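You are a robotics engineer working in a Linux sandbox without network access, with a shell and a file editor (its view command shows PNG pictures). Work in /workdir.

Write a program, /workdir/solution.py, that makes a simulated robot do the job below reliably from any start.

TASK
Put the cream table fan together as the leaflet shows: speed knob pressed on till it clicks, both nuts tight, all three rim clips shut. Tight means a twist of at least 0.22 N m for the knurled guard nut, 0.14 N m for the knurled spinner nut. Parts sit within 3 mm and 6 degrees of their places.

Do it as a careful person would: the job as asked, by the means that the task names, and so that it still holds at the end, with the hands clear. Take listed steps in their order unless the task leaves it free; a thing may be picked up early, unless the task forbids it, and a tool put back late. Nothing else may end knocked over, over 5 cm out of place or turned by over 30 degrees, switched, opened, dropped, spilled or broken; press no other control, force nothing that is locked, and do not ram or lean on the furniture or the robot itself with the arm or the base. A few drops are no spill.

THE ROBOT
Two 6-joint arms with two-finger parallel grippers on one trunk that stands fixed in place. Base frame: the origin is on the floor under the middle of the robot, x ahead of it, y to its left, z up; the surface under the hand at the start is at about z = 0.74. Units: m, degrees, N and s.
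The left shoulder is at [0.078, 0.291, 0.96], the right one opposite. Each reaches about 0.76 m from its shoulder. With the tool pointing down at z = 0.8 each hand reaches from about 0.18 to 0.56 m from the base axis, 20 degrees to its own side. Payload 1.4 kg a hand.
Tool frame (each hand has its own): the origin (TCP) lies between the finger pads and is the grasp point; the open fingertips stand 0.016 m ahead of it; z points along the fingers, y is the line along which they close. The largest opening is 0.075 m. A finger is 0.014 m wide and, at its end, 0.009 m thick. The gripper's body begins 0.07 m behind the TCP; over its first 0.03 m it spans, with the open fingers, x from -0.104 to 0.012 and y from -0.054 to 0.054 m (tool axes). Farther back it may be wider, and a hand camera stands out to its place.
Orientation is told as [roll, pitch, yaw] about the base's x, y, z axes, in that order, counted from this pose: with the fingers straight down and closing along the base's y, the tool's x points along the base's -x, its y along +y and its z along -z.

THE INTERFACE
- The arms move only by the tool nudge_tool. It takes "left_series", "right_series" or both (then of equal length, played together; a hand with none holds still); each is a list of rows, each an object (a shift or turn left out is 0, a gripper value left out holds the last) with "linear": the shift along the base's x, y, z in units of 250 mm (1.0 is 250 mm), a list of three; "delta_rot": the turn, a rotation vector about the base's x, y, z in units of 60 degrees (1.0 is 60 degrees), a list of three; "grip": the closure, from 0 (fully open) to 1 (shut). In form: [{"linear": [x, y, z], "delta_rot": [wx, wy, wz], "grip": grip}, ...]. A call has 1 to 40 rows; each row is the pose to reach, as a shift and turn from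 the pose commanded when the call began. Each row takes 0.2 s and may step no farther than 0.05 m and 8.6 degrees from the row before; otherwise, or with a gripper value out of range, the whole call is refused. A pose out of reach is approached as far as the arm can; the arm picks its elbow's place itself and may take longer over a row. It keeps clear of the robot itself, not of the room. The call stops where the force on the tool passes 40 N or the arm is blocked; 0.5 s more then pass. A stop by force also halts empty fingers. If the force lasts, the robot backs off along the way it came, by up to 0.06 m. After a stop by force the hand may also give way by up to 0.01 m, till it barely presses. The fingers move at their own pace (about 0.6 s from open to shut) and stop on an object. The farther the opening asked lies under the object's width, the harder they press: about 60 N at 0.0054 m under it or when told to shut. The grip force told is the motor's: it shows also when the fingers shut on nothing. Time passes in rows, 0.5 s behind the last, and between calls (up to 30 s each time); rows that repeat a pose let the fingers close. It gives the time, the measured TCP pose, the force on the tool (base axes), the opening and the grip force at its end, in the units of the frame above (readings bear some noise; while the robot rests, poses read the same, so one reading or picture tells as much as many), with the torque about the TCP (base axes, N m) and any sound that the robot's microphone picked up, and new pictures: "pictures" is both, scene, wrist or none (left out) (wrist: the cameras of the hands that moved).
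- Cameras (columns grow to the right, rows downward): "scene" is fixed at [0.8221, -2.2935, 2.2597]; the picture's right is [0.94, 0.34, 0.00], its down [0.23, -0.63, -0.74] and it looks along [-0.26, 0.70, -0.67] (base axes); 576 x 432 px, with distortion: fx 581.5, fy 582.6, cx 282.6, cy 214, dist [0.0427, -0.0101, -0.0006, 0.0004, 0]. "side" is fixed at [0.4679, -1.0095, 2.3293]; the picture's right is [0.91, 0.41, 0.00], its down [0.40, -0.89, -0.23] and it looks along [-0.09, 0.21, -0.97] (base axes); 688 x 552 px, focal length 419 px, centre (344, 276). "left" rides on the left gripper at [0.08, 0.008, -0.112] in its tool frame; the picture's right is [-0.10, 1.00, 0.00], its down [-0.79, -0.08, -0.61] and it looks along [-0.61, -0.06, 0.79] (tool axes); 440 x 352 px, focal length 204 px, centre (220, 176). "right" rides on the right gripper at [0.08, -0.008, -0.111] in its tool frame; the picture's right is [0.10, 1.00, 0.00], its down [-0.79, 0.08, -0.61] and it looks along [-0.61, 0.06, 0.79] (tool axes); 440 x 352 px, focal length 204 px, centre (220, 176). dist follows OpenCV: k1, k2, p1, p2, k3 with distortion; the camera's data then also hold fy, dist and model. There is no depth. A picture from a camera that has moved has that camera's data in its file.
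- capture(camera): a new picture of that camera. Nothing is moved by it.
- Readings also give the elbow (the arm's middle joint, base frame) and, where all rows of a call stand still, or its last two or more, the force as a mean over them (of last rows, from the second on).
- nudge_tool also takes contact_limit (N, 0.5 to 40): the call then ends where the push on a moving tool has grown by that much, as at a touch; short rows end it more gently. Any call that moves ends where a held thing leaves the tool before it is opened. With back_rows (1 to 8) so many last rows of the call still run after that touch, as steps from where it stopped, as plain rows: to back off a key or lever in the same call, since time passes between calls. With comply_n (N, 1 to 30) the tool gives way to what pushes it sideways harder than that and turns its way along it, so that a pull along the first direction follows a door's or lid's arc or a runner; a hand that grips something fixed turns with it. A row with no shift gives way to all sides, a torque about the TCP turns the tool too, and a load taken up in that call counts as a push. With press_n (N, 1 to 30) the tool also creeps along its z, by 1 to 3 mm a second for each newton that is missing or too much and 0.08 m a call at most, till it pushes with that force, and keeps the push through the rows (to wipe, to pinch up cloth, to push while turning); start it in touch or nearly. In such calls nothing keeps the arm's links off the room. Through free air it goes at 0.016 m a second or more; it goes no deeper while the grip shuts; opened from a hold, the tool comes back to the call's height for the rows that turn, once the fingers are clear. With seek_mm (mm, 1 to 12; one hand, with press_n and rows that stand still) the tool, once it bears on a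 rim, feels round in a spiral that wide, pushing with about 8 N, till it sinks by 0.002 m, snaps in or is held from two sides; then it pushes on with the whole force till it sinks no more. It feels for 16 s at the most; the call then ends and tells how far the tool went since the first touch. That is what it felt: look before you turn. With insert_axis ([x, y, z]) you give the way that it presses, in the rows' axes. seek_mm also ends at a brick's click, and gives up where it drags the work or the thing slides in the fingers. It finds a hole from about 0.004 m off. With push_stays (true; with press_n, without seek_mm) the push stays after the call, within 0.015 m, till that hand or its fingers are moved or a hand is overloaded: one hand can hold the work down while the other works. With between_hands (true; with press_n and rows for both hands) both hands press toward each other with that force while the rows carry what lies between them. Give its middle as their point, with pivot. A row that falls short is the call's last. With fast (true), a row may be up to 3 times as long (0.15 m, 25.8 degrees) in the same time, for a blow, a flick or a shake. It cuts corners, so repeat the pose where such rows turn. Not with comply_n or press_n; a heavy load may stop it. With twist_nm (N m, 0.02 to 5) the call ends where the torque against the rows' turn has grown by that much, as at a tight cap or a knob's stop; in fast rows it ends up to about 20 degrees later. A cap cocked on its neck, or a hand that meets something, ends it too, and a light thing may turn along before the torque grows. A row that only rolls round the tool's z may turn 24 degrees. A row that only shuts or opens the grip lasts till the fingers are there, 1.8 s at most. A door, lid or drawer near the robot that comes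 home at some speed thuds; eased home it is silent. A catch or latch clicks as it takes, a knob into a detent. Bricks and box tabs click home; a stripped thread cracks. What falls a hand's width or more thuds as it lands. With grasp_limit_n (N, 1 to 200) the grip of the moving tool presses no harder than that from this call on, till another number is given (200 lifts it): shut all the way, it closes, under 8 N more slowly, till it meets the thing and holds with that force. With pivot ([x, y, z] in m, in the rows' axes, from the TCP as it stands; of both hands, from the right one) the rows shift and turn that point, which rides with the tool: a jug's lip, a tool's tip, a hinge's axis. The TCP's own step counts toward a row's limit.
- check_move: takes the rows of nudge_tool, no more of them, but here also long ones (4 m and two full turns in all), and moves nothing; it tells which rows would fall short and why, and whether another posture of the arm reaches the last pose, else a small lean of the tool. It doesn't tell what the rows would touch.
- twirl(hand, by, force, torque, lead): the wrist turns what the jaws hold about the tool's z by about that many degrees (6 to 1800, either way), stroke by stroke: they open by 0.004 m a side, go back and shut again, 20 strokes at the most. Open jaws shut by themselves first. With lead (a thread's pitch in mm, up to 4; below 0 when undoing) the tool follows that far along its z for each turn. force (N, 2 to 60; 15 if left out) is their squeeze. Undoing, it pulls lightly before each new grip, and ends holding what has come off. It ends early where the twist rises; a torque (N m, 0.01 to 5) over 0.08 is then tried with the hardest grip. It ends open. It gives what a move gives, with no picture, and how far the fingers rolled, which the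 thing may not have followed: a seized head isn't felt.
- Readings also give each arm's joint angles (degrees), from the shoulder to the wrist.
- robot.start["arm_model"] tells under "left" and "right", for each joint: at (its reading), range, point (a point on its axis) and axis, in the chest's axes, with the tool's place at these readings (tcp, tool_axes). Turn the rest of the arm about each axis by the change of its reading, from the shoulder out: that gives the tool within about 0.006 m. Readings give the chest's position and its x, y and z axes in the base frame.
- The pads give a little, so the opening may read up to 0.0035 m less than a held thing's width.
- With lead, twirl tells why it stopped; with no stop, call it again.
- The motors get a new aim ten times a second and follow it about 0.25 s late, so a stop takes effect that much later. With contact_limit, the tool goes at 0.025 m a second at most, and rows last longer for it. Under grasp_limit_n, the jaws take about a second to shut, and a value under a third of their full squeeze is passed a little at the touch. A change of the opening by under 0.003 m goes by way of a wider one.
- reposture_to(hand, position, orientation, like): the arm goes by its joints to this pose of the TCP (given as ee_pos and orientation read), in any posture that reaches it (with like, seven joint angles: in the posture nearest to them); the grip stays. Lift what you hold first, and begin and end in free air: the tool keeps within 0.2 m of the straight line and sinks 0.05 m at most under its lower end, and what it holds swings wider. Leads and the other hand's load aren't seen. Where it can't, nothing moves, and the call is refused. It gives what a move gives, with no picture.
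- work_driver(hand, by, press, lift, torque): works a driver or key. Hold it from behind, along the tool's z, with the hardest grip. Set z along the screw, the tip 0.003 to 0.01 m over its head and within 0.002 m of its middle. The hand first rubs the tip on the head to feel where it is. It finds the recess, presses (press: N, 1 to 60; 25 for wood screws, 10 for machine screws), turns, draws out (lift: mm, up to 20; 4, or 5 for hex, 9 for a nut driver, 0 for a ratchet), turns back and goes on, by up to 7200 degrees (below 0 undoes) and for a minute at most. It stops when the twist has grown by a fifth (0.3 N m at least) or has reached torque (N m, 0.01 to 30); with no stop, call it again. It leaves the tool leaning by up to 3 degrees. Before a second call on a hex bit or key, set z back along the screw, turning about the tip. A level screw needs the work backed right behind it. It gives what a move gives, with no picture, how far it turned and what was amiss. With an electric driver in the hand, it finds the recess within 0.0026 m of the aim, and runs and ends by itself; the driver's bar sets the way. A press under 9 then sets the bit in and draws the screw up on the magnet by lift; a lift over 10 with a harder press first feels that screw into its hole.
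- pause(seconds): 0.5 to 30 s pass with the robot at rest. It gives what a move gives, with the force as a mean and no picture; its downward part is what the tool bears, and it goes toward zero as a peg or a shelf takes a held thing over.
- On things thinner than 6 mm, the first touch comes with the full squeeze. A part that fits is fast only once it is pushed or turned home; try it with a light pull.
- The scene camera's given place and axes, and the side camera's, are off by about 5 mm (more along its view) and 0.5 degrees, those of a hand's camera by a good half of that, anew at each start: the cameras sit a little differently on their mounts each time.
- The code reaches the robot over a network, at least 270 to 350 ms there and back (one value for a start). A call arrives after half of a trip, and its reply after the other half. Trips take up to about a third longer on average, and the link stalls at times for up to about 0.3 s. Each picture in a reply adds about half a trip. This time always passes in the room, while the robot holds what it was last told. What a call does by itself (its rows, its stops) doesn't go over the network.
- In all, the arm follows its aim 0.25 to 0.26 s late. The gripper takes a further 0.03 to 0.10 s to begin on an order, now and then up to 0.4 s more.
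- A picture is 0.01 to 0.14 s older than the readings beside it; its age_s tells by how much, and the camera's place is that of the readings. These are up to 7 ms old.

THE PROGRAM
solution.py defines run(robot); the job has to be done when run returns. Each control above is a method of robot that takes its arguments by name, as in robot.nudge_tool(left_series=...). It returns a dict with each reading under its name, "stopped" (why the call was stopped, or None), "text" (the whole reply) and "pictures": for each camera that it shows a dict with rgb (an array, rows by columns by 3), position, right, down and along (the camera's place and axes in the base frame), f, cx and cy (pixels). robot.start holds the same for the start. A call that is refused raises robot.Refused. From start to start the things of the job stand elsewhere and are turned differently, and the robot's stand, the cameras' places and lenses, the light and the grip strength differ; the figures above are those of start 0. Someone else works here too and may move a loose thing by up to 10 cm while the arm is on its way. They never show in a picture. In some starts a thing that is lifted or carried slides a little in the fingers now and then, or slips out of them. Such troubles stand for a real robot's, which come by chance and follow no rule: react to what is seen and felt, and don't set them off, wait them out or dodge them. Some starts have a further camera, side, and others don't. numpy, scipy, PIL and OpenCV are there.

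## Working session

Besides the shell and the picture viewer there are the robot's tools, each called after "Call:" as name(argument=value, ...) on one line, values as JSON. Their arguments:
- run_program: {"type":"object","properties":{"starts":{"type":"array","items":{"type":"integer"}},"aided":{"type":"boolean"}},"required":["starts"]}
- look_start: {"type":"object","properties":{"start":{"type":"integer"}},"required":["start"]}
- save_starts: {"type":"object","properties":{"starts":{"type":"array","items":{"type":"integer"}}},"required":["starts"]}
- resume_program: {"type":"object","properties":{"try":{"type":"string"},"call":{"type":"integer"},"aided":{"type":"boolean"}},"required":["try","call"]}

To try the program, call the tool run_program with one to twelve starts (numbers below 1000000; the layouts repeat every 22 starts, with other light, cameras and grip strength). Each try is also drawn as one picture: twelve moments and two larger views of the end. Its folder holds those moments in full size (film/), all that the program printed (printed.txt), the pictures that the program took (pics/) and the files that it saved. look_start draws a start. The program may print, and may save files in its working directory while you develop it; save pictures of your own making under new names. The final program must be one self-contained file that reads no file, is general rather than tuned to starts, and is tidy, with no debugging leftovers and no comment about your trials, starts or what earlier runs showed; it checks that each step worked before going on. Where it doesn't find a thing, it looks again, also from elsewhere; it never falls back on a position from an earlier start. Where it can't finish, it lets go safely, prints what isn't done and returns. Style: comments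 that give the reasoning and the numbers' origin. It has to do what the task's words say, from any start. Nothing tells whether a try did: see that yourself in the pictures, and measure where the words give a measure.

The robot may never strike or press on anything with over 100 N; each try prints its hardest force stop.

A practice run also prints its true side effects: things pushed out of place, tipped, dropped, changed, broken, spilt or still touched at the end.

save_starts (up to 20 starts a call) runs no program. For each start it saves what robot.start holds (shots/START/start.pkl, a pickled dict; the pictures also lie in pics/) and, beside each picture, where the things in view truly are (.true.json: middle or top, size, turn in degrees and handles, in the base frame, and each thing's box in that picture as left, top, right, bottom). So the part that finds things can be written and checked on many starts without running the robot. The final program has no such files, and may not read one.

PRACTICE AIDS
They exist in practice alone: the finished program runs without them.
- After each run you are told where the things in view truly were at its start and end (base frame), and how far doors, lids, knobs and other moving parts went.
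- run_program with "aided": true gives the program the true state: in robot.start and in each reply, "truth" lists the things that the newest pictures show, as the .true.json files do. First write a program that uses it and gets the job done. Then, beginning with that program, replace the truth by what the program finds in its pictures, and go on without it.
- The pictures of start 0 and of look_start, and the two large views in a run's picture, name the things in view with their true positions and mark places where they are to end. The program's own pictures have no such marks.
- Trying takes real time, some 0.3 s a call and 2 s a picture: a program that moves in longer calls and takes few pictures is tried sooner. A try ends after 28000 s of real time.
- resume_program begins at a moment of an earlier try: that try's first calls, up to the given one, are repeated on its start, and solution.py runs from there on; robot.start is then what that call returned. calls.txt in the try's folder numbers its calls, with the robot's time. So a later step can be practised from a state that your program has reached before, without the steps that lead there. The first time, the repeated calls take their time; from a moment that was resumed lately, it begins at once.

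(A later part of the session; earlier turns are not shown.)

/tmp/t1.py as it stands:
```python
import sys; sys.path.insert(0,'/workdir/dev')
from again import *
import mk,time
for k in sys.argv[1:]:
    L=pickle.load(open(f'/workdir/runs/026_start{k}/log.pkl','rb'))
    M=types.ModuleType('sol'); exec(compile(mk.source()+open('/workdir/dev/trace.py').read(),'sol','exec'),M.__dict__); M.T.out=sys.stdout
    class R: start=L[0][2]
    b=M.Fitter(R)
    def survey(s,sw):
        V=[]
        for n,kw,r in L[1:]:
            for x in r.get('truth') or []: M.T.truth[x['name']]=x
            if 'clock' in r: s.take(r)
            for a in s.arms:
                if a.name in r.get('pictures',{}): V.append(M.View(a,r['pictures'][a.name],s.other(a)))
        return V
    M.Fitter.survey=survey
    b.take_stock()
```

```bash
cd /workdir; cat src/e_shapes.py src/f_plan.py
```

```text
# ---------------------------------------------------------------- the fan and its parts
# Sizes in m, measured in close pictures of the hands' cameras. Each thing has its origin in the
# middle of its foot; the fan has it under the shaft, with x along the hinge and the nose at -y.

STEM = np.array([0.0, -0.0976, 0.023])      # foot of the knob's stem
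STEM_TOP = 0.033
FACE = 0.1495                               # the motor's face
PIN = 0.027                                 # a pin stands so far to either side on the face, along x
BOSS_TOP = 0.163                            # thread of the guard nut
COLLAR_TOP = 0.1675                         # the propeller rests here
SHAFT_TOP = 0.2025                          # thread of the spinner nut
BLADE = np.array([[17, -8, 3], [50, -35, 5], [63, -32, 7], [74, -16, 10], [76.5, -1, 12.5], [74, 21, 15.5],
                  [66, 37, 18.5], [49.5, 45.5, 23], [20, 7, 22]]) / 1000
CLIP_TURNS = (90.0, 210.0, 330.0)           # the first clip goes to the fan's back
CAP = lathe((0.0247, 0.0437), (0.0247, 0.054), (0.022, 0.0565))    # on the front guard
HINGE = np.array([0.0955, 0.0, 0.006])      # of a clip that lies along x
CLIP_ANGLES = np.array([0.0, 28, 40, 55, 70, 85, 100, 110])     # from under 25 degrees a clip snaps shut


class Thing:
    """A part: how it looks, what room it takes and where it is."""

    def __init__(self, name, shape, sign, bodies, radius, height, period=None, turn_in=None, extra=()):
        self.name, self.shape, self.sign, self.bodies = name, shape, sign, bodies
        self.radius, self.height = radius, height
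        self.period = period    # degrees after which it looks the same; None for a round thing
        self.turn_in = turn_in  # tells the turn of a thing whose outline does not
        self.pose = None
        self.strayed = False    # it is no longer at its pose
        self.holder = None      # the arm that holds it
        self.in_hand = self.as_gripped = None   # its pose in that tool's frame: now, and when gripped or after a slide
        self.on_fan = None      # its pose in the fan's frame, once it has been put there
        self.outline = np.concatenate([cloud[::1 + len(cloud) // 30] for cloud in shape.solids + shape.marks + list(extra)])
        self.span = norm(self.outline[:, :2]).max() + 0.005

    @property
    def p(self):
        return self.pose[0]

    @property
    def yaw(self):
        return float(bearing(self.pose[1][:, 0]))

    @property
    def tilt(self):
        return float(np.degrees(np.arccos(min(self.pose[1][2, 2], 1))))

    def at(self, local):
        return self.pose[0] + np.asarray(local) @ self.pose[1].T

    def distance(self, points, bodies=None):
        local = (points - self.pose[0]) @ self.pose[1]
        # Far from the thing, its distance need not be exact.
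        found = np.maximum(norm(local[..., :2]) - self.span, local[..., 2] - self.height)
        near = found < 0.12
        found[near] = np.min([body(local[near]) for body in bodies or self.bodies], 0)
        return found

    def covers(self):
        return [self.at(solid) for solid in self.shape.solids]


def make_fan():
    base = np.r_[lathe((0.0626, 0.001), (0.0626, 0.013), (0.0606, 0.0226)),
                 lathe((0.0344, 0.001), (0.0344, 0.013), (0.0322, 0.0226), centre=(0, -0.0876))]
    motor = lathe((0.035, 0.072), (0.041, 0.088), (0.041, 0.143), (0.0385, FACE))
    yoke = [block((s * 0.0425, s * 0.0485), (-0.0118, 0.0118), (0.0226, 0.117)) for s in (1, -1)]
    hinge = [lathe((0.0096, s * 0.0485), (0.0096, s * 0.0563))[:, [2, 0, 1]] + [0, 0, 0.1043] for s in (1, -1)]
    shape = Shape([base, motor, lathe((0.0036, COLLAR_TOP), (0.0036, SHAFT_TOP))] + yoke,
                  hinge + [lathe((0.0145, FACE), (0.0145, BOSS_TOP)),
                           lathe((0.003, STEM[2]), (0.003, STEM_TOP), centre=STEM[:2])],
                  [(circle(0.0385, FACE), 1)])
    bodies = [tube(0, 0.063, 0, 0.023), tube(0, 0.049, 0, 0.023, (0, -0.044)), tube(0, 0.035, 0, 0.023, (0, -0.088)),
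              tube(0, 0.003, 0, STEM_TOP, STEM[:2]), tube(0, 0.041, 0.07, FACE), tube(0, 0.015, 0.1, BOSS_TOP),
              tube(0, 0.004, 0.1, SHAFT_TOP), box([0, 0, 0.06], [0.057, 0.012, 0.057])]
    sign = Sign(0.02, 0.6 * LIGHT - BLUE, [base], limit=0.3)
    return Thing("fan", shape, sign, bodies, 0.063, SHAFT_TOP, 360)


def make_knob():
    shape = Shape([lathe((0.0133, 0.0008), (0.0133, 0.0165), (0.0122, 0.018))], rings=[(circle(0.0122, 0.018), 0)])
    return Thing("speed knob", shape, Sign(0.014, BLUE, shape.solids), [tube(0, 0.0133, 0, 0.018)], 0.0133, 0.018)


def pin_holes_turn(views, pose, turns, covers):
    """By which of the turns the rear guard lies off a pose: its two pin holes are darker than the plate round them."""
    spots = np.r_[circle(0.0012, 0.0015, (PIN, 0))[::6], circle(0.005, 0.0015, (PIN, 0))[::6]]
    points = pose[0] + spots @ inverse(pose[1] @ spin(np.r_[turns, turns + 180]))
    light = np.array([tint_at([view], points, LIGHT, covers) for view in views])
    dark = np.clip(np.nan_to_num(light[..., 6:].mean(2) - light[..., :6].mean(2)), -0.2, 0.2)
    return summit(turns, dark.reshape(-1, len(turns)).sum(0))


def make_rear_guard():
    pin_holes = [(circle(0.0024, 0.0015, (x, 0)), -1) for x in (PIN, -PIN)]
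    shape = Shape(marks=[lathe((0.0899, 0.0315), (0.0899, 0.033))],
                  rings=[(circle(0.0364, 0.0015), 1), (circle(0.0147, 0.0015), -1), (circle(0.0847, 0.032), -1),
                         (circle(0.0599, 0.0024), WIRE), (circle(0.0768, 0.0116), WIRE)] + pin_holes)
    bodies = [tube(0, 0.066, 0, 0.004), tube(0.066, 0.08, 0.002, 0.014), tube(0.08, 0.09, 0.012, 0.034)]
    sign = Sign(0.0015, LIGHT, [circle(0.0364, 0)], holes=[circle(0.0147, 0)])
    return Thing("rear guard", shape, sign, bodies, 0.09, 0.034, 180, pin_holes_turn, [circle(0.06, 0), circle(0.077, 0.01)])


def make_guard_nut():
    shape = Shape([lathe((0.0221, 0), (0.0221, 0.0148))], rings=[(circle(0.0156, 0.0148), 0)])
    return Thing("guard nut", shape, Sign(0.012, -LIGHT, shape.solids), [tube(0, 0.0222, 0, 0.015)], 0.0222, 0.015)


def make_propeller():
    shape = Shape([lathe((0.0198, 0), (0.0198, 0.0255))] + [BLADE @ spin(a).T for a in (0, 120, 240)],
                  rings=[(circle(0.0198, 0.0255), 0), (circle(0.0037, 0.0255), -1)])
    # A blade is steep at the hub and flattens outward: two slabs stand for it.
    slabs = [box(spin(a) @ [x, y, 0.013], half, spin(a) @ about([1, 0, 0], slope)) for a in (0, 120, 240)
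             for x, y, half, slope in ((0.028, 0, [0.01, 0.018, 0.001], 35), (0.057, 0.004, [0.02, 0.04, 0.002], 13))]
    return Thing("propeller", shape, Sign(0.015, BLUE, shape.solids), [tube(0, 0.02, 0, 0.0255)] + slabs, 0.077, 0.0255, 120)


def make_spinner():
    shape = Shape([lathe((0.015, 0.0016), (0.0158, 0.0139), (0.0121, 0.019))], rings=[(circle(0.0121, 0.019), 0)])
    sign = Sign(0.015, LIGHT - 0.5 * BLUE, [circle(0.015, 0)], limit=0.3)
    return Thing("spinner nut", shape, sign, [tube(0, 0.0152, 0, 0.019)], 0.0152, 0.019)


def tab_marks(views, pose, bearings, angles, covers):
    """Blue pixels less other pixels that a clip's tab would cover, for each bearing on the guard and each angle.

    At an angle of 0 the tab hangs down from its hinge, shut."""
    across, along = np.meshgrid(np.linspace(-0.0075, 0.0075, 7), np.linspace(-0.019, 0.001, 8))
    tab = np.c_[0 * across.ravel(), across.ravel(), along.ravel()]
    frames = pose[1] @ spin(bearings)[:, None]
    R = frames @ about([0, -1, 0], np.asarray(angles, float))
    points = (pose[0] + frames @ HINGE)[:, :, None] + tab @ inverse(R)
    covers = list(covers) + [pose[0] + CAP @ pose[1].T]      # the cap is as blue as the tabs
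    marks = np.zeros(R.shape[:2])
    for view in views:
        # The bench and the wires have a blueness of -0.1 to 0.1, the tabs of 0.3 (in glare) to 0.8.
        blue = np.clip((tint_at([view], points.reshape(-1, len(tab), 3), BLUE, covers) - 0.24) / 0.1, -1, 1)
        sight = points.mean(2) - view.p
        area = 0.017 * (0.022 * np.abs((unit(sight) * R[..., 0]).sum(-1)) + 0.002) * (view.f / norm(sight)) ** 2
        marks += area * np.nan_to_num(blue).mean(1).reshape(marks.shape)
    return marks


def tabs_turn(views, pose, turns, covers):
    """By which of the turns the front guard lies off a pose: its clips are blue, whether open or shut."""
    marks = [tab_marks(views, pose, turns + clip, CLIP_ANGLES, covers).max(1) for clip in CLIP_TURNS]
    return summit(turns, np.maximum(marks, 0).sum(0))


def make_front_guard():
    shape = Shape(marks=[CAP, lathe((0.0927, 0.0008), (0.0927, 0.0062))],
                  rings=[(circle(0.058, 0.0388), WIRE), (circle(0.0772, 0.0279), WIRE)])
    dome = [(0.0935, 0.007), (0.087, 0.019), (0.079, 0.029), (0.068, 0.035), (0.055, 0.041), (0.036, 0.044), (0.025, 0.0565)]
    clips = [box(spin(a) @ [0.106, 0, 0.008], [0.013, 0.009, 0.007], spin(a)) for a in CLIP_TURNS]
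    sign = Sign(0.0565, BLUE, [circle(0.0235, 0)])
    tab_ends = [block([0.115], (-0.009, 0.009), (0.004, 0.014)) @ spin(a).T for a in CLIP_TURNS]
    return Thing("front guard", shape, sign, [tube(0, r, 0, z) for r, z in dome] + clips, 0.0935, 0.0565, 120, tabs_turn, tab_ends)


# ---------------------------------------------------------------- finding free ways

CHEST = box([0.0, 0.0, 0.86], [0.16, 0.45, 0.05])   # the plate that the shoulders stand on
GAP = 0.015                                         # least room on free ways: the soft arm cuts corners by a centimetre
NEIGHBOURS = unit(np.delete(np.transpose(grid(*[(-1.0, 0.0, 1.0)] * 3)), 13, 0))


class Cell(Body):
    """The robot among the things on the bench."""

    def __init__(self, robot):
        self.fan, self.knob, self.rear, self.nut = make_fan(), make_knob(), make_rear_guard(), make_guard_nut()
        self.propeller, self.spinner, self.front = make_propeller(), make_spinner(), make_front_guard()
        # The large ones first: where they stand, the small ones need not be sought.
        self.things = [self.fan, self.front, self.propeller, self.rear, self.nut, self.knob, self.spinner]
        super().__init__(robot)
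        self.area = np.zeros((0, 2))    # outline of a part of the bench that is sure to be free for the parts
        self.clutter = None     # tree of points on whatever else stands about
        self.mounts = {}        # camera's place on each hand, as it is read
        self.random = np.random.default_rng(0)
        for arm in self.arms:
            view = View(arm, robot.start["pictures"][arm.name], self.other(arm))
            self.mounts[arm.name] = relative(view.read_tool, view.read)

    def take(self, reply):
        super().take(reply)
        for thing in self.things:
            if thing.holder:
                thing.pose = compose(thing.holder.pose(), thing.in_hand)
        return reply

    def held(self, arm):
        return next((thing for thing in self.things if thing.holder is arm), None)

    def load(self, arm):
        """Points of what a hand holds, in its tool's frame."""
        thing = self.held(arm)
        return np.zeros((0, 3)) if thing is None else thing.in_hand[0] + thing.outline @ thing.in_hand[1].T

    def other_arm(self, arm):
        """Distance function of the other arm, with a centimetre to spare for the roughness of its balls."""
        other = self.other(arm)
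        centres, radii = arm_balls(other, other.joints(), other.width)
        few = np.r_[:FINGER_COUNT:7, FINGER_COUNT:len(radii)]
        centres, radii = centres[few], np.maximum(radii[few], 0.008) + 0.01
        return lambda points: (cdist(points.reshape(-1, 3), centres) - radii).min(1).reshape(points.shape[:-1])

    def obstacles(self, arm, but=()):
        """Distance functions of the bench, the trunk, the other arm and the things."""
        # A thing whose place is not known may stand anywhere on the bench.
        top = TABLE + max([0.0] + [thing.height for thing in self.things if thing.pose is None])
        found = [lambda points: points[..., 2] - top, CHEST, self.other_arm(arm)]
        found += [t.distance for t in self.things if t.pose is not None and t.holder is not arm and t not in but]
        if self.clutter is not None:
            found.append(lambda points: np.minimum(self.clutter.query(points, distance_upper_bound=0.1)[0], 0.1) - 0.012)
        return found

    def room(self, arm, q, margin):
        """Least distance between all else and the arm with its load, at true joint angles q; -1 out of reach."""
        fine = arm.margin(q) > margin
        gap = np.full(fine.shape, -1.0)
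        if fine.any():
            centres, radii = arm_balls(arm, q[fine], arm.width)
            p, R = arm.forward(q[fine])[:2]
            load = self.load(arm)
            gap[fine] = clearance(self.obstacles(arm), np.concatenate([centres, p[:, None] + load @ inverse(R)], 1),
                                  np.r_[radii, np.zeros(len(load))])
            if len(load):       # what is carried tilts by 35 degrees at most, and stays over the bench
                spot, axes = compose((p, R), self.held(arm).in_hand)
                gap[fine] -= (axes[:, 2, 2] < 0.82) | ~inside(self.area, spot[:, :2], 0.0)
        return gap

    def escape(self, arm, q, room, gap):
        """The shortest straight move of the tool that gains room up to a gap, and loses none on the way."""
        here = room(q[None])[0]
        if here >= gap:
            return q[None]
        p, R = arm.forward(q)[:2]
        ways, lengths = np.r_[[-R[:, 2], unit(UP - R[:, 2])], NEIGHBOURS], np.arange(0.008, 0.081, 0.008)
        paths = arm.solve(p + ways[:, None] * lengths[:, None], R)
        rooms = room(paths)
        marks = np.minimum(rooms, gap) - 0.05 * lengths + 0.001 * ways[:, 2:]
        marks[np.minimum.accumulate(rooms, 1) < here - 0.0005] = -1
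        way, end = np.unravel_index(marks.argmax(), marks.shape)
        return np.r_[q[None], paths[way, :end + 1]] if marks[way, end] > here else q[None]

    def waypoints(self, arm, start, goal, count):
        """Random joint angles round the straight way: half of them anywhere, half with the tool above that way."""
        q = start + self.random.uniform(0, 1, (count, 1)) * (goal - start)
        noise = self.random.uniform(0.2, 1, (count, 1)) * self.random.normal(size=(count, 6))
        p, R = arm.forward(q)[:2]
        above = arm.solve(p + 0.09 * noise[:, :3] + self.random.uniform(0, 0.2, (count, 1)) * UP, turn(0.3 * noise[:, 3:]) @ R)
        return np.where(np.isfinite(above) & (np.arange(count) % 2 == 0)[:, None], above, q + 0.6 * noise)

    def connect(self, arm, start, goal, room, gap, rounds):
        """A path that keeps a gap, found by growing trees from both ends till they see each other; or None."""
        def leg(a, b):
            return np.linspace(a, b, 3 + int(np.abs(b - a).max() / 0.025))

        def free(a, b):
            return all((room(leg(a, b)[part]) > gap).all() for part in (slice(2, None, 5), slice(None)))

        def pruned(chain):
            """The chain without the waypoints that are not needed, and with the others drawn in."""
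            kept = [0]
            while kept[-1] < len(chain) - 1:
                kept.append(next((k for k in range(len(chain) - 1, kept[-1] + 1, -1) if free(chain[kept[-1]], chain[k])), kept[-1] + 1))
            chain = [chain[k] for k in kept]
            for share in (0.5, 0.3, 0.15):
                for k in range(1, len(chain) - 1):
                    nearer = chain[k] + share * ((chain[k - 1] + chain[k + 1]) / 2 - chain[k])
                    if free(chain[k - 1], nearer) and free(nearer, chain[k + 1]):
                        chain[k] = nearer
            return chain

        def apart(chains, q):
            weights = [1, 1, 1, 0.5, 0.4, 0.3]      # the joints near the shoulder move the hand most
            return cdist(np.array([chain[-1] for chain in chains]) * weights, q * weights)

        if free(start, goal):
            return leg(start, goal)
        trees = [[start]], [[goal]]                 # each branch is the chain of joint angles from its root
        for k in range(rounds):
            tree, facing = trees[k % 2], trees[1 - k % 2]
            targets = self.waypoints(arm, start, goal, 20)
            roots = [tree[i] for i in apart(tree, targets).argmin(0)]
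            ends = np.array([root[-1] for root in roots])
            steps = (targets - ends) / np.abs(targets - ends).max(1, keepdims=True)
            shoots = ends[:, None] + steps[:, None] * np.arange(0.025, 0.4, 0.025)[:, None]
            lengths = np.cumprod(room(shoots) > gap + 0.001, 1).sum(1)
            fresh = [root + [shoot[n - 2]] for root, shoot, n in zip(roots, shoots, lengths) if n > 1]
            tree += fresh
            if not fresh:
                continue
            distances = apart(facing, np.array([chain[-1] for chain in fresh]))
            for j in np.argsort(distances.min(0))[:5]:
                partner = facing[distances[:, j].argmin()]
                if free(fresh[j][-1], partner[-1]):
                    chain = pruned(fresh[j] + partner[::-1])[::1 - 2 * (k % 2)]
                    return np.concatenate([leg(a, b) for a, b in zip(chain, chain[1:])])
        return None

    def route(self, arm, goal):
        """Joint angles out into the free, through it (with a wide berth where there is room) and in to a goal; or None."""
        start = arm.joints()
        room = lambda q: self.room(arm, q, min(3.0, arm.margin(start) - 0.5))
        if room(goal[None])[0] < 0:
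            return None
        for gap, rounds in ((0.035, 10), (GAP, 120)):
            first, last = self.escape(arm, start, room, gap), self.escape(arm, goal, room, gap)[::-1]
            least = min(gap, *room(np.array([first[-1], last[0]])))
            if least > gap - GAP:
                middle = self.connect(arm, first[-1], last[0], room, least - 0.002, rounds)
                if middle is not None:
                    return [first, middle, last]
        return None

    def go(self, arm, pose):
        """Go to a pose on a free path, if there is one; returns whether there was."""
        pieces = self.route(arm, arm.solve(*pose))
        for piece, step in zip(pieces or [], (0.02, 0.035, 0.02)):
            stopped = len(piece) > 1 and self.follow(arm, piece[1:], step=step)["stopped"]
            if stopped:
                raise Trouble(f"the {arm.name} hand was {stopped}")
        return pieces is not None

    def travel(self, arm, pose):
        if not self.go(arm, pose):
            raise Trouble(f"the {arm.name} hand finds no free way to {np.round(pose[0], 3)}")

    def send(self, arm, pose, width):
        """Send an empty hand to work at a pose, with its fingers so far open and the other hand out of the way."""
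        self.park(self.other(arm))
        if abs(arm.width - width) > 0.002:
            self.grip(arm, width, 30)
        self.travel(arm, pose)

    def park(self, arm):
        """Take a hand out of the way: high, beside its shoulder."""
        rest = np.array([0.26, 0.38 * arm.side, 1.03]), tool(15 * arm.side, 8)
        if norm(arm.pose()[0] - rest[0]) > 0.03:
            self.travel(arm, rest)

    def facing(self, arm, point):
        return float(bearing(point - arm.shoulder))

    def camera(self, arm, p, R):
        """Where the camera is when the tool is at p, R."""
        eye, axes = self.mounts[arm.name]
        return p + apply(R, eye + arm.errors[6:9]), R @ axes

    def watch(self, arm, target, liking, distances=(0.16, 0.2, 0.25, 0.31), through=()):
        """Bring a hand to where its camera has a point in plain sight; returns whether there was such a place.

        liking: gives marks to the directions in which the camera would look.
        through: things that do not count as blocking the sight."""
        azimuth, lean, distance, roll = grid(self.facing(arm, target) + np.arange(-75, 76, 12.5),
                                             np.arange(-10, 71, 8.0), distances, [-25.0, 0.0, 25.0])
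        R = tool(azimuth, lean, roll)
        eye, axes = self.camera(arm, np.zeros(3), R)
        sight = axes @ unit([0, -0.38, 1])      # the part of the picture that the gripper leaves free
        p = target - distance[:, None] * sight - eye
        q = arm.solve(p, R)
        good = self.room(arm, q, 8.0) > GAP + 0.005
        # The other arm goes on working, and needs room for that.
        good[good] = clearance([self.other_arm(arm)], *arm_balls(arm, q[good], arm.width)) > 0.04
        ray = target - sight[good, None] * (distance[good, None] * np.linspace(0.2, 0.85, 12))[..., None]
        good[good] = clearance(self.obstacles(arm, through)[2:], ray, 0.0) > 0.003
        marks = liking(sight) - 4 * distance - 0.002 * np.abs(roll) - 0.05 * norm(np.nan_to_num(q) - arm.joints())
        return any(self.go(arm, (p[k], R[k])) for k in [k for k in np.argsort(-marks) if good[k]][:3])
```

```bash
cd /workdir; cat src/g_find.py; cat dev/carve.py dev/sv.py dev/t1.py
```

```text
# ---------------------------------------------------------------- keeping track of the things

# The right hand's poses for a look round (the left one's are mirrored): bearing and distance from the
# shoulder, height, and the tool's azimuth from that bearing, its lean and its roll. They clear the
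# finished fan, and swing every joint widely, which is what tells the joints' errors apart.
SURVEY = [(25, 0.24, 1.01, 0, 3, 0), (40, 0.27, 1.02, 0, 6, 70), (12, 0.27, 1.02, 0, 6, -70), (8, 0.35, 1.02, 0, 15, 0),
          (8, 0.42, 1.03, 10, 28, 55), (28, 0.46, 1.03, -10, 30, -50), (35, 0.39, 1.03, 0, 20, 0),
          (38, 0.36, 1.03, 40, 25, 0), (25, 0.37, 1.03, -45, 25, 0), (25, 0.27, 1.03, 0, 35, 0),
          (22, 0.48, 1.04, 0, 40, 0), (18, 0.33, 1.03, 30, 22, -80), (25, 0.31, 1.03, -30, 22, 80),
          (12, 0.35, 1.03, -50, 18, 0), (0, 0.33, 1.03, -28, 16, 0), (5, 0.27, 1.02, -35, 18, 0), (-10, 0.27, 1.02, 0, 14, 0)]
# Support of a fit. In plain sight a shape gets 0.7 and more on its thing, and mostly under 0.5 on anything else.
PLAIN, SURE = 0.7, 0.52
NEAR, FAR = (4, 3, 2, 1.5), (10, 8, 6, 4, 3, 2, 1.5)    # reaches of a fit


def steep(sight):
    return -2 * sight[:, 2]


class Finder(Cell):
    """Finds the things, and finds them again."""

    def __init__(self, robot):
        super().__init__(robot)
        rear = self.rear.shape
        self.head = Shape(marks=[m + FACE * UP for m in rear.marks] + [lathe((0.0036, 0.172), (0.0036, SHAFT_TOP))],
                          rings=[(ring + FACE * UP, kind) for ring, kind in rear.rings])

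    def covers(self, *but):
        return [solid for t in self.things if t.pose is not None and t not in but for solid in t.covers()]

    def survey(self, swerve=0.0):
        """Pictures of the bench from both hands; the swerve (degrees) varies their places."""
        views = []
        for arm in self.arms:
            self.park(self.other(arm))
            for way, distance, height, azimuth, lean, roll in SURVEY:
                way = -arm.side * (way + swerve)
                p = np.r_[(arm.shoulder + distance * heading(way))[:2], height]
                if self.go(arm, (p, tool(way - arm.side * azimuth, lean, -arm.side * roll))):
                    views.append(self.look(arm))
        self.park(self.right)
        return views

    def take_stock(self):
        """Calibrate the arms and find the fan and its parts, looking round again while any is missing."""
        views = []
        for swerve in (0.0, -10.0, 10.0):
            latest = self.survey(swerve)
            views = views[-len(latest):] + latest
            try:
                points = calibrate(self.arms, views, 1)
            except Trouble:
                continue
            # The floor's many spots tell what is level, and the things' feet how high the bench is.
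            floor = fit_plane(points[points[:, 2] < 0.2], np.geomspace(0.1, 0.01, 8))
            shift, R = level(self.arms, views, floor, None)
            points = points @ R.T + shift
            for thing in self.things:
                thing.pose = None
            if all([self.locate(thing, latest, rise=0.006) for thing in self.things]):
                break
        missing = [thing.name for thing in self.things if thing.pose is None]
        if missing:
            raise Trouble("not found: " + ", ".join(missing))
        shift, R = level(self.arms, views, fit_plane(np.array([t.p for t in self.things]), [0.003, 0.002], 0.02), TABLE)
        points = points @ R.T + shift
        for thing in self.things:
            thing.pose = np.r_[(R @ thing.p + shift)[:2], TABLE], thing.pose[1]
            self.refit(thing, latest, [0.002, 0.002, 0, 0, 0, 2], NEAR[2:])
        self.add_to_area([circle(t.radius, 0, t.p[:2]) for t in self.things] + [self.fan.at(circle(0.03, 0, STEM[:2]))])
        # Spots above the bench that belong to none of the things are clutter, unless they lie alone.
        keep = (points[:, 2] > TABLE + 0.008) & (points[:, 2] < 1.2) & (norm(points[:, :2]) < 1.2) & (points[:, 0] > 0.17)
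        points = points[keep & (np.min([thing.distance(points) for thing in self.things], 0) > 0.02)]
        if len(points) > 3:
            self.clutter = cKDTree(points[cKDTree(points).query(points, 3)[0][:, 2] < 0.03])

    def add_to_area(self, outlines):
        corners = np.concatenate([self.area] + [outline[:, :2] for outline in outlines])
        self.area = corners[hull_of(corners)]

    def place(self, thing, pose):
        """Note where a thing is, and so where all is that rides with it."""
        thing.pose, thing.strayed = pose, False
        if thing.holder:
            thing.in_hand = relative(thing.holder.pose(), pose)
        if thing.on_fan:
            thing.on_fan = relative(self.fan.pose, pose)
        for part in self.things:
            if thing is self.fan and part.on_fan:
                part.pose = compose(pose, part.on_fan)

    def match(self, thing, views, guess, doubt, reaches, axes=np.eye(3), pivot=None):
        """Fit a thing's shape, without noting the result."""
        doubt = np.array(doubt, float) * [1, 1, 1, 1, 1, bool(thing.period)]
        return fit(thing.shape, views, guess, doubt, reaches, self.covers(thing), axes, pivot)

    def track_clips(self, views, doubt):
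        """Correct the front guard's turn, which only its clips show, by up to so many degrees."""
        turned = tabs_turn(views, self.front.pose, np.arange(-doubt, doubt + 0.1), self.blue_covers())
        self.place(self.front, (self.front.p, self.front.pose[1] @ spin(turned or 0.0)))

    def blue_covers(self):
        """What is blue near the front guard's clips, and must not be taken for them."""
        parts = [part for part in (self.propeller, self.knob) if part.pose is not None]
        return [part.at(lathe((part.radius, 0), (part.radius, part.height))) for part in parts]

    def refit(self, thing, views, doubt, reaches=NEAR):
        """Correct a thing's pose from pictures; returns whether they show it there."""
        found = self.match(thing, views, thing.pose, doubt, reaches)
        if found.support > SURE:
            self.place(thing, found.pose)
        return found.support > SURE

    def locate(self, thing, views, rise=0.001, near=None):
        """Seek a thing on the bench by its colour, and test the likeliest places by its outline.

        rise: doubt about the bench's height; near: a point from which it cannot be far."""
        others = [t for t in self.things if t is not thing and t.pose is not None and not (t.strayed or t.on_fan)]

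        def allowed(feet):
            free = np.min([np.ones(len(feet))] + [t.distance(feet + 0.008 * UP) for t in others], 0) > 0.6 * thing.radius
            return free if near is None else free & (norm((feet - near)[:, :2]) < 0.2)

        yaws = np.arange(0, thing.period, 10.0) if thing.period and not thing.turn_in else [0.0]
        best = Fit(None, SURE + 0.1)
        for _, guess in thing.sign.search(views, yaws, allowed)[:8]:
            doubt = [0.006, 0.006, rise, 0, 0, 5 * (len(yaws) > 1)]
            found = fit(thing.shape, views, guess, doubt, (7, 5, 4, 3, 2, 1.5), self.covers(thing))
            best = max(best, found, key=lambda f: f.support)
            if best.support > PLAIN:
                break
        turned = None if best.pose is None else 0.0
        if best.pose is not None and thing.turn_in:
            turned = thing.turn_in(views, best.pose, np.arange(-8.0, thing.period + 8), self.covers(thing))
        if turned is not None:
            self.place(thing, (best.pose[0], best.pose[1] @ spin(turned)))
        return turned is not None

    def find_again(self, thing):
        """Look for a thing round its last place, and failing that all over the bench."""
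        last, views = thing.p, []
        for arm in self.arms:
            self.park(self.other(arm))
            for side in (1, -1):
                across = side * heading(self.facing(arm, last) + 90)
                if self.watch(arm, last, lambda sight: steep(sight) + sight @ across, (0.25, 0.31), [thing]):
                    views.append(self.look(arm))
        self.park(self.right)
        if not (views and self.locate(thing, views, near=last)) and not self.locate(thing, views + self.survey()):
            raise Trouble(f"the {thing.name} is not to be seen")
        self.add_to_area([circle(0.012, 0, thing.p[:2])])

    def confirm(self, thing, views, doubt=0.004):
        """Make sure from close by that a loose thing is still where it was, and correct its pose."""
        if not self.refit(thing, views, [doubt, doubt, 0.001, 0, 0, 3], FAR[1:]):
            thing.strayed = True
            raise Trouble(f"the {thing.name} is not where it was")
        if thing is self.front:
            self.track_clips(views, 10)

    def track_fan(self, views):
        """Correct the fan's pose: pushes shift it by millimetres. The rear guard, once on, shows best where it is.

        The two arms disagree by a millimetre or two. The first view has the say, and the others are matched up
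        to it, so that they tell truly where a part is beside the fan."""
        guess = np.r_[self.fan.p[:2], TABLE], self.fan.pose[1]
        shape = self.head if self.rear.on_fan else self.fan.shape
        covers = self.covers(self.fan, self.rear)
        found = fit(shape, views, guess, [0.002, 0.002, 0.001, 0, 0, 1], NEAR, covers)
        if found.support < PLAIN:
            wide = fit(shape, views, guess, [0.006, 0.006, 0.001, 0, 0, 3], FAR, covers)
            found = wide if wide.support > found.support + 0.05 else found
        if len(views) > 1:
            found = fit(shape, views[:1], found.pose, [0.001, 0.001, 0.0005, 0, 0, 0.4], NEAR[1:], covers)
            for view in views[1:]:
                view.match_up(fit(shape, [view], found.pose, [0.0015] * 3 + [0.3] * 3, NEAR[1:], covers).pose, found.pose)
            found.support = fit(shape, views, found.pose, np.zeros(6), NEAR[-1:], covers).support
        # The wires of a guard in front hide much, and are not modelled: less support has to do.
        if found.support < SURE - 0.12:
            self.fan.strayed = True
            raise Trouble("the fan is not where it was")
        self.place(self.fan, found.pose)

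    def track_load(self, arm, views):
        """Correct the pose of what a hand holds. It can slide between the pads, and turn about their axis."""
        part = self.held(arm)
        pads, axes = arm.pose()
        doubt = np.array([0.002, 0.0007, 0.002, 1, 2, 1] if part is not self.rear else [0.002, 0.001, 0.002, 2, 2, 2])
        if not part.period:     # turning about its own axis would change nothing that is seen
            axes = np.c_[np.cross(axes[:, 1], part.pose[1][:, 2]), axes[:, 1], part.pose[1][:, 2]]
        # Each fit begins where the part was gripped. A camera tells distance badly, and errors would add up.
        guess = compose(arm.pose(), part.as_gripped)
        found = self.match(part, views, guess, doubt, NEAR, axes, pads)
        slid = found
        for slide in 3.5 * doubt * np.r_[np.zeros((1, 6)), np.eye(6), -np.eye(6)]:
            if slid.support < PLAIN:
                swing = turn(axes @ np.radians(slide[3:]))
                start = pads + axes @ slide[:3] + swing @ (guess[0] - pads), swing @ guess[1]
                slid = max(slid, self.match(part, views, start, 3 * doubt, FAR, axes, pads), key=lambda f: f.support)
        if slid.support > found.support + 0.07:
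            found, part.as_gripped = slid, relative(arm.pose(), slid.pose)
        if found.support < SURE - 0.07:
            raise Trouble(f"the {part.name} has shifted in the fingers")
        self.place(part, found.pose)
def hidden(view, covers):
    mask = view.covered().astype(np.uint8)
    for solid in list(covers) + view.others:
        if ((solid - view.p) @ view.R[:, 2]).min() > 0.03:
            cv2.fillConvexPoly(mask, cv2.convexHull(view.project(solid).round().astype(np.int32)), 1)
    return mask > 0

def sweep(b,views,C=0.003,W=5,EPS=0.03,FARV=0.55):
    x,y=np.meshgrid(np.arange(0.15,0.9,C),np.arange(-0.55,0.6,C),indexing='ij')
    feet=np.stack([x,y,np.full_like(x,TABLE)],-1)
    covers=b.covers(); images=[]
    for v in views:
        im=np.log(v.levels()+12); im[hidden(v,covers)]=np.nan; images.append(im)
    hs=np.arange(0.0,0.3,0.004); out=[]; N=[]
    for h in hs:
        total=np.zeros(x.shape+(3,),'f4'); own=np.zeros(x.shape,'f4'); n=np.zeros(x.shape,'f4')
        for v,im in zip(views,images):
            K=np.array([[v.f,0,v.centre[0]],[0,v.f,v.centre[1]],[0,0,1]])
            M=K@v.R.T@np.c_[[0,C,0],[C,0,0],feet[0,0]+h*UP-v.p]
            r=cv2.warpPerspective(im,M,x.shape[::-1],flags=cv2.INTER_LINEAR|cv2.WARP_INVERSE_MAP,borderValue=(np.nan,)*4)
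            r-=cv2.GaussianBlur(r,(W+2,W+2),0)
            e=cv2.GaussianBlur(cv2.transform(r*r,np.ones((1,3)))/3,(W+2,W+2),0)
            ok=np.isfinite(e)&((x-v.p[0])**2+(y-v.p[1])**2+(TABLE+h-v.p[2])**2<FARV**2)
            w=np.where(ok,1/np.sqrt(e+EPS**2),0).astype('f4'); cv2.patchNaNs(r,0); r*=w[...,None]
            total+=r; own+=cv2.transform(r*r,np.ones((1,3)))/3; n+=ok
        s=(cv2.transform(total*total,np.ones((1,3)))/3-own)/np.maximum(n*(n-1),1)
        out.append(cv2.GaussianBlur(s,(W+2,W+2),0)); N.append(n)
    return feet,hs,np.array(out),np.array(N)
"b,V=survey(run): the calibrated survey of a traced run"
from st import *
def survey(run,cls=Dry):
    D=dumps(run); k=max(i for i,x in enumerate(D) if len(x[3])>15 and x[0]==min(y[0] for y in D if len(y[3])>15))
    d=D[k]; b=build(run,D,d,cls); b.area=np.zeros((0,2))
    b.add_to_area([circle(t.radius,0,t.p[:2]) for t in b.things if t.pose is not None])
    return b,views(run,b,d)
RUNS=sorted(os.path.basename(f) for f in glob.glob('/workdir/runs/030*'))
from sv import *
exec(open('carve.py').read())
ims=[]
for run in RUNS[int(sys.argv[1])::int(sys.argv[2])]:
    b,V=survey(run); t0=time.time()
    feet,hs,S,N=sweep(b,V); print(run,time.time()-t0); np.savez('/tmp/%s.npz'%run,S=S.astype('f2'),N=N.astype('u1'))
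    Z=S*(N>=3)*np.sqrt(np.minimum(N,10)-1+1e-9+(N==0))
    H=hs[Z.argmax(0)]; best=Z.max(0)
    im=cv2.applyColorMap((H/0.3*255).astype(np.uint8),cv2.COLORMAP_JET); im[best<0.6]=(40,40,40)
    im=cv2.resize(im,None,fx=1.5,fy=1.5,interpolation=cv2.INTER_NEAREST); px=lambda p:(int((p[1]+.5515)*500),int((p[0]-.1485)*500))
    for t in b.things:
        if t.pose is not None: cv2.circle(im,px(t.p),int(t.radius*500),(255,255,255),1)
    ims.append(im[::-1,::-1])
tile(ims,3)
```

```bash
cd /workdir; cat src/h_carry.py
```

```text
# ---------------------------------------------------------------- grasping and carrying

TURNS = np.arange(0, 360, 10.0)     # ways round a part from which a hand may come
LEANS = np.arange(0, 56, 5.0)
TIPS = np.tile(FINGER_POINTS[:, 2], 2) > -0.02


def fingertip(lean):
    """The point of the fingertips' end that a leaning hand brings onto a part's axis: near the lower corner."""
    ahead = 0.004 * np.clip(np.asarray(lean, float) / 20, -1, 1)
    return np.stack([ahead, 0 * ahead, 0 * ahead + 0.016], -1)


def pinch(azimuth, lean, low):
    """Tool poses that hold an upright cylinder, with the fingertips' lowest corner `low` over its foot.

    The fingers close along a level line, so the lean does not matter to the part."""
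    azimuth, lean = np.broadcast_arrays(np.asarray(azimuth, float), np.asarray(lean, float))
    R, tip = tool(azimuth, lean), fingertip(lean)
    height = low + (0.007 - np.abs(tip[..., 0])) * np.abs(np.sin(np.radians(lean)))
    return height[..., None] * UP - apply(R, tip), R


def rim_grasps():
    """Tool poses on the rear guard's rim. Its wall slopes by 33 degrees, and so must the pads."""
    side, lean, way = np.meshgrid([90.0, -90.0], np.arange(-10, 31, 5.0), TURNS, indexing="ij")
    slope = about([0, 1, 0], 33.0)
    R = slope @ tool(side, lean)
    p = [0.0868, 0, 0.033] - 0.012 * slope[:, 2] - apply(R, fingertip(lean))
    return apply(spin(way), p).reshape(-1, len(TURNS), 3), (spin(way) @ R).reshape(-1, len(TURNS), 3, 3), np.abs(lean).reshape(-1, len(TURNS))


class Hold:
    """The ways to hold a part: rows of like grasps, each from all ways round, in the part's frame."""

    def __init__(self, width, low=None, allowed=None):
        self.width = width
        self.opening = min(OPEN, width + 0.024)
        if low is None:
            self.p, self.R, lean = rim_grasps()
        else:
            way, lean = np.meshgrid(TURNS, LEANS)
            self.p, self.R = pinch(way, lean, low)
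        self.cost = 0.003 * lean        # the more upright the hand, the better
        self.shunned = {hand: np.zeros(lean.shape) for hand in HANDS}   # what the grasps lose by failures
        self.allowed = np.ones(len(TURNS), bool) if allowed is None else allowed

    def fills(self, opening):
        """Whether the fingers' opening is that of the part; the pads give by up to 3.5 mm."""
        return -0.0042 < opening - self.width < 0.004

    def shun(self, plan):
        """Make a grasp that has failed, and those like it, less likely to be chosen again."""
        rows, ways = np.indices(self.cost.shape)
        apart = np.hypot((rows - plan.row) / 2, wrap(ways - plan.way, len(TURNS)) / 3)
        self.shunned[plan.arm.name] += 0.25 * np.exp(-apart ** 2 / 2)

    def pose(self, row, way):
        return self.p[row, way], self.R[row, way]


class Plan:
    """A carry: the arm, its grasp, the degrees by which the part's goal is turned, and a mark for its ease."""

    GOOD = 1.25     # with 10 degrees left to every joint's limit and 9 mm of room, at both ends

    def __init__(self, mark=0.0, arm=None, row=0, way=0, turned=0.0):
        self.mark, self.arm, self.row, self.way, self.turned = mark, arm, row, way, turned


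class Drag:
    """A slide of the propeller: marks for its end and for the whole, the arm and its tool's axes, the
    blade that is pushed on, the hub's way, and the parts that have to make room first."""

    def __init__(self, mark, gain, arm, blade, hubs, in_the_way):
        self.mark, self.gain, self.arm, self.R = mark, gain, arm, None
        self.blade, self.hubs, self.in_the_way = blade, hubs, in_the_way


def best_of(plans):
    return max([Plan()] + list(plans), key=lambda plan: plan.mark)


def ablest(ends):
    """The arm that has the most ease at a goal."""
    return max(ends, key=lambda arm: ends[arm].clip(0).sum())


def lowest_tip(R):
    """From the TCP to the lowest point of the shut fingertips, for any stack of tool axes."""
    tips = FINGER_POINTS[FINGER_POINTS[:, 2] > 0.01]
    tips = np.r_[tips, tips * [1, -1, 1]] @ inverse(R)
    weight = np.exp(-(tips[..., 2:] - tips[..., 2:].min(-2, keepdims=True)) / 0.001)
    return (tips * weight).sum(-2) / weight.sum(-2)


HOVER = 0.04                                    # over a grasp: clear of all but the tallest part
BLADE_SPOT = np.array([0.056, 0.0, 0.011])      # the middle of a blade's upper face


class Carrier(Finder):
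    """Finds grasps, picks parts up and sets them down."""

    def __init__(self, robot):
        super().__init__(robot)
        # A finger beside the propeller's hub stands in a gap between blades; the other one then
        # stands over the low half of a blade, which leaves the hub's upper 12 mm to hold.
        by_blades = np.isin((TURNS + 90) % 60, (40, 50))
        self.holds = {self.knob: Hold(0.0266, 0.003), self.nut: Hold(0.0442, 0.003), self.spinner: Hold(0.0302, 0.003),
                      self.propeller: Hold(0.0396, 0.014, by_blades), self.front: Hold(0.0494, 0.045),
                      self.rear: Hold(0.006)}
        self.taken_from = None      # the pose from which the part in hand was picked up
        self.last_pick = None       # the hold and the plan of the last pick

    def play(self, arm, p, R, width=None, **options):
        reply = super().play(arm, p, R, width, **options)
        part = self.held(arm)
        if part and ("left the tool" in (reply["stopped"] or "") or not self.holds[part].fills(arm.width)):
            part.holder, part.strayed = None, True
            part.pose = np.r_[part.p[:2], TABLE], spin(part.yaw)
            raise Trouble(f"the {part.name} has slipped out of the fingers")
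        return reply

    def hand_for(self, part, pose):
        """The tool pose that has a held part at a pose."""
        R = pose[1] @ part.in_hand[1].T
        return pose[0] - apply(R, part.in_hand[0]), R

    # ------------------------------------------------------------ choosing

    def ease(self, arm, poses, lift, width, but):
        """How easily a hand comes down on poses from a height: 1 is ample, under 0 it does not work."""
        q, above = arm.solve(*poses), arm.solve(*raised(poses, lift))
        ease = (np.minimum(arm.margin(q), arm.margin(above)) - 5) / 20
        fine = ease > 0
        if fine.any():
            obstacles = self.obstacles(arm, but)
            del obstacles[2]        # the other arm will have made room
            centres, radii = arm_balls(arm, q[fine], width)
            centres[:, :FINGER_COUNT][:, TIPS, 2] += 0.012      # the fingertips are meant to come near the ground
            room = np.minimum(clearance(obstacles, centres, radii), clearance(obstacles, *arm_balls(arm, above[fine], width)))
            ease[fine] = np.minimum(ease[fine], (room - 0.006) / 0.012)
        return np.minimum(ease, 1)

    def ease_at(self, arm, part, pose, lift=HOVER):
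        """The ease of each of a part's grasps, were the part at a pose."""
        hold = self.holds[part]
        return self.ease(arm, compose(pose, (hold.p, hold.R)), lift, hold.opening, [part])

    def pairing(self, arm, part, at_start, at_end, period):
        """The best grasp for both ends of a carry. The goal may be turned by any multiple of the period."""
        hold = self.holds[part]
        shifts = np.arange(0, len(TURNS), int((period or 10) / 10))
        at_end = np.array([np.roll(at_end, -shift, 1) for shift in shifts])
        least = np.minimum(at_start, at_end)
        marks = 1 + least + 0.1 * (at_start + at_end) - hold.cost - hold.shunned[arm.name]
        marks = np.where((least > 0) & hold.allowed, np.maximum(marks, 0.01), 0)
        shift, row, way = np.unravel_index(marks.argmax(), marks.shape)
        return Plan(marks.max(), arm, row, way, TURNS[shifts[shift]])

    def plan(self, part, pose, ends, period):
        """The best carry from a pose; ends has each arm's ease at the goal."""
        return best_of(self.pairing(arm, part, self.ease_at(arm, part, pose), at_end, period)
                       for arm, at_end in ends.items() if at_end.max() > 0)

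    def space(self, part, spots, but=()):
        """How much room a part would have round it at places on the bench."""
        # A small part needs room for the fingers that will fetch it.
        others = [lambda points, t=t: t.distance(points) - 0.015 * (t.radius < 0.03)
                  for t in self.things if t is not part and t not in but]
        others += [lambda points: self.clutter.query(points)[0]] * bool(self.clutter)
        room = np.min([distance(spots + height * UP) for distance in others for height in (0.01, 0.03)], 0) - part.radius
        return np.where(inside(self.area, spots[:, :2], 0.01 - 0.6 * part.radius), room, -1.0)

    # ------------------------------------------------------------ doing

    def pick(self, part, plan):
        arm, hold = plan.arm, self.holds[part]
        grasp = lambda height: raised(compose(part.pose, hold.pose(plan.row, plan.way)), height)
        self.last_pick = hold, plan
        self.send(arm, grasp(HOVER), hold.opening)
        self.confirm(part, [self.look(arm)])
        self.line(arm, *grasp(0.008), step=0.008)
        self.confirm(part, [self.look(arm)], 0.002)
        if self.settle(arm, *grasp(0), within=0.0012) > 0.004:
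            part.strayed = True
            raise Trouble(f"the fingers do not get round the {part.name}")
        self.grip(arm, 0)
        if not hold.fills(arm.width):
            part.strayed = True
            raise Trouble(f"the fingers did not get hold of the {part.name}")
        # A part that is on the shaft has to come straight off it.
        on_shaft = norm((part.p - self.fan.p)[:2]) < 0.03
        above = grasp(max(TABLE + SHAFT_TOP + 0.01 - part.p[2], 0.015) if on_shaft else HOVER)
        if part.p[2] < TABLE + 0.005:
            self.taken_from = part.pose
        part.holder, part.on_fan, part.in_hand = arm, None, relative(arm.pose(), part.pose)
        if part is not self.rear:
            part.in_hand[0][1] = 0      # the fingers have centred it
        part.as_gripped = part.in_hand
        self.line(arm, *above, step=0.005 if on_shaft else 0.015)
        self.track_load(arm, [self.look(arm)])

    def let_go(self, arm, width):
        """Open the fingers with the arm gone slack, so that it does not spring."""
        part = self.held(arm)
        self.lean_on(arm)
        if part:
            part.holder = None
        self.grip(arm, width)

    def draw_back(self, arm):
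        """Draw the open fingers back along themselves, and a little up."""
        p, R = arm.pose()
        for back in (0.03 * R[:, 2] - 0.012 * UP, 0.03 * R[:, 2], -0.02 * UP):
            if arm.margin(arm.solve(p - back, R)) > 2:
                return self.line(arm, p - back, step=0.015)

    def set_down(self, arm, goal):
        part = self.held(arm)
        self.travel(arm, self.hand_for(part, raised(goal, HOVER)))
        self.line(arm, *self.hand_for(part, raised(goal, 0.005)), step=0.012)
        self.line(arm, *self.hand_for(part, raised(goal, -0.001)), lead=self.lag(arm), step=0.003)
        self.let_go(arm, self.holds[part].opening)
        self.place(part, (np.r_[part.p[:2], TABLE], spin(part.yaw)))
        self.draw_back(arm)

    def plan_relay(self, part, worth, reach, but=()):
        """A carry to a spot of the bench to which `worth` gives a better mark, and that goal; or None.

        reach: the arm that will most likely take the part on from there; but: things that do not count."""
        spots = np.transpose(grid(np.arange(0.2, 0.8, 0.02), np.arange(-0.4, 0.4, 0.02), [TABLE]))
        space = self.space(part, spots, but)
        spots, space = spots[space > 0.012], space[space > 0.012]
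        # A hand has the most freedom about half a metre from its shoulder.
        order = np.abs(norm((spots - reach.shoulder)[:, :2]) - 0.5) - np.minimum(space, 0.06) + 0.1 * norm(spots - part.p)
        starts = {arm: self.ease_at(arm, part, part.pose) for arm in self.arms}
        best, goal, tried = Plan(worth(part.pose) + 0.2), None, 0
        for spot in spots[np.argsort(order)]:
            first = best_of(self.pairing(arm, part, at_start, self.ease_at(arm, part, (spot, part.pose[1])), None)
                            for arm, at_start in starts.items() if at_start.max() > 0)
            if first.mark:
                pose, tried = (spot, part.pose[1] @ spin(first.turned)), tried + 1
                second = worth(pose)
                first.mark = min(first.mark + 0.3, second) + 0.01 * second
                if first.mark > best.mark:
                    best, goal = first, pose
            if best.mark > Plan.GOOD + 0.3 or tried > (25 if goal else 80):
                break
        return goal and (best, goal)

    def relay(self, part, worth, reach):
        """Put a part on a spot of the bench to which `worth` gives a better mark; returns whether there was one."""
        found = self.plan_relay(part, worth, reach)
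        if found:
            self.pick(part, found[0])
            self.set_down(found[0].arm, found[1])
        return bool(found)

    def supposing(self, thing, pose, question):
        """Answer a question as if a thing were at another pose."""
        real, thing.pose = thing.pose, pose
        answer = question()
        thing.pose = real
        return answer

    # ------------------------------------------------------------ with the shut fingertips

    def touches(self, arm, part, point, R=None):
        """Tool axes with which the fingertips might bear on a point of a part, and their ease; the upright are liked."""
        if R is None:
            R = tool(*grid(self.facing(arm, point) + np.arange(-70, 71, 10.0), np.arange(10, 66, 5.0), np.arange(-90, 91, 45.0)))
        return R, self.ease(arm, (point - lowest_tip(R), R), 0.025, 0, [part]) * (0.8 - 0.2 * R[:, 2, 2])

    def touch(self, arm, R, part, spot, depth, check):
        """Set the shut fingertips on a spot of a part, and go on by a depth. check: tests a picture on the way."""
        tip = lowest_tip(R)
        self.send(arm, (part.at(spot) - tip + 0.025 * UP, R), 0.0)
        check([self.look(arm)])
        self.line(arm, part.at(spot) - tip + 0.012 * UP, R, step=0.005)
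        self.settle(arm, part.at(spot) - tip + 0.005 * UP, R, within=0.0015)
        self.line(arm, part.at(spot) - tip - depth * UP, R, lead=self.lag(arm, push=1.0), step=0.003)

    def plan_drag(self, worth):
        """How to slide the propeller, by a fingertip on a blade, to where `worth` gives it a better mark; or None."""
        part = self.propeller
        worth_at = lru_cache(None)(lambda x, y: worth(np.array([0.02 * x, 0.02 * y, TABLE])))
        nuts = [nut for nut in (self.nut, self.spinner) if not nut.on_fan]
        least = min(0.008, self.space(part, part.p[None], nuts)[0] - 0.002)
        holds = {}
        for blade in (0.0, 120.0, 240.0):
            for arm in self.arms:
                R, ease = self.touches(arm, part, part.at(spin(blade) @ BLADE_SPOT))
                if ease.max() > 0:
                    holds[blade, arm] = R[ease > 0], ease[ease > 0]
        drags = []
        for way, distance in zip(*grid(np.arange(0, 360, 15.0), np.arange(0.03, 0.22, 0.02))):
            hubs = part.p + np.linspace(0, distance, 9)[:, None] * heading(way)
            if holds and self.space(part, hubs, nuts).min() > least:
                mark = worth_at(*np.round(hubs[-1, :2] / 0.02).astype(int))
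                in_the_way = [nut for nut in nuts if self.in_swath(nut, nut.p, hubs)]
                for blade, arm in holds:
                    # The blade rises by 15 degrees anticlockwise, and the push tips it outward by 11.
                    # Down a slope of 17 degrees the fingertip slides off.
                    askew = np.radians(way - part.yaw - blade)
                    downhill = 11 * np.cos(askew) - 15 * np.sin(askew)
                    cost = distance + 0.3 * len(in_the_way) + 0.04 * max(downhill - 5, 0)
                    drags.append(Drag(mark, mark - cost, arm, blade, hubs, in_the_way))
        best, best_total = None, -np.inf
        for drag in sorted(drags, key=lambda drag: -drag.gain)[:120]:
            if drag.gain + 0.6 > best_total and drag.mark > worth_at(*np.round(part.p[:2] / 0.02).astype(int)) + 0.05:
                R, ease = holds[drag.blade, drag.arm]
                tips = drag.hubs[[4, 8]] + part.pose[1] @ spin(drag.blade) @ BLADE_SPOT
                ease = np.min([ease] + [self.touches(drag.arm, part, tip, R)[1] for tip in tips], 0)
                if ease.max() > 0 and drag.gain + 0.6 * ease.max() > best_total:
                    best, best_total, drag.R = drag, drag.gain + 0.6 * ease.max(), R[ease.argmax()]
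        return best

    def in_swath(self, part, spot, hubs):
        return norm((hubs - spot)[:, :2]).min() < self.propeller.radius + part.radius + 0.012

    def drag(self, drag):
        """Slide the propeller over the bench, and find where it has got to.

        Its friction on the bench acts right under the fingertip, so it does not turn."""
        part, arm = self.propeller, drag.arm
        # The propeller tips till the blade rests on the bench, which takes the fingertip down by 7 mm.
        self.touch(arm, drag.R, part, spin(drag.blade) @ BLADE_SPOT, 0.007, lambda views: self.confirm(part, views))
        self.lean_on(arm, 4.0)
        start, R = arm.pose()
        self.line(arm, start + (drag.hubs[-1] - part.p) * [1, 1, 0], R, push=4.0, step=0.008)
        self.lean_on(arm)
        part.pose, part.strayed = (part.p + (arm.pose()[0] - start) * [1, 1, 0], part.pose[1]), True
        self.line(arm, arm.pose()[0] + 0.032 * UP, R, step=0.008)
        if not self.refit(part, [self.look(arm)], [0.006, 0.006, 0.001, 0, 0, 4], FAR):
            self.find_again(part)
```

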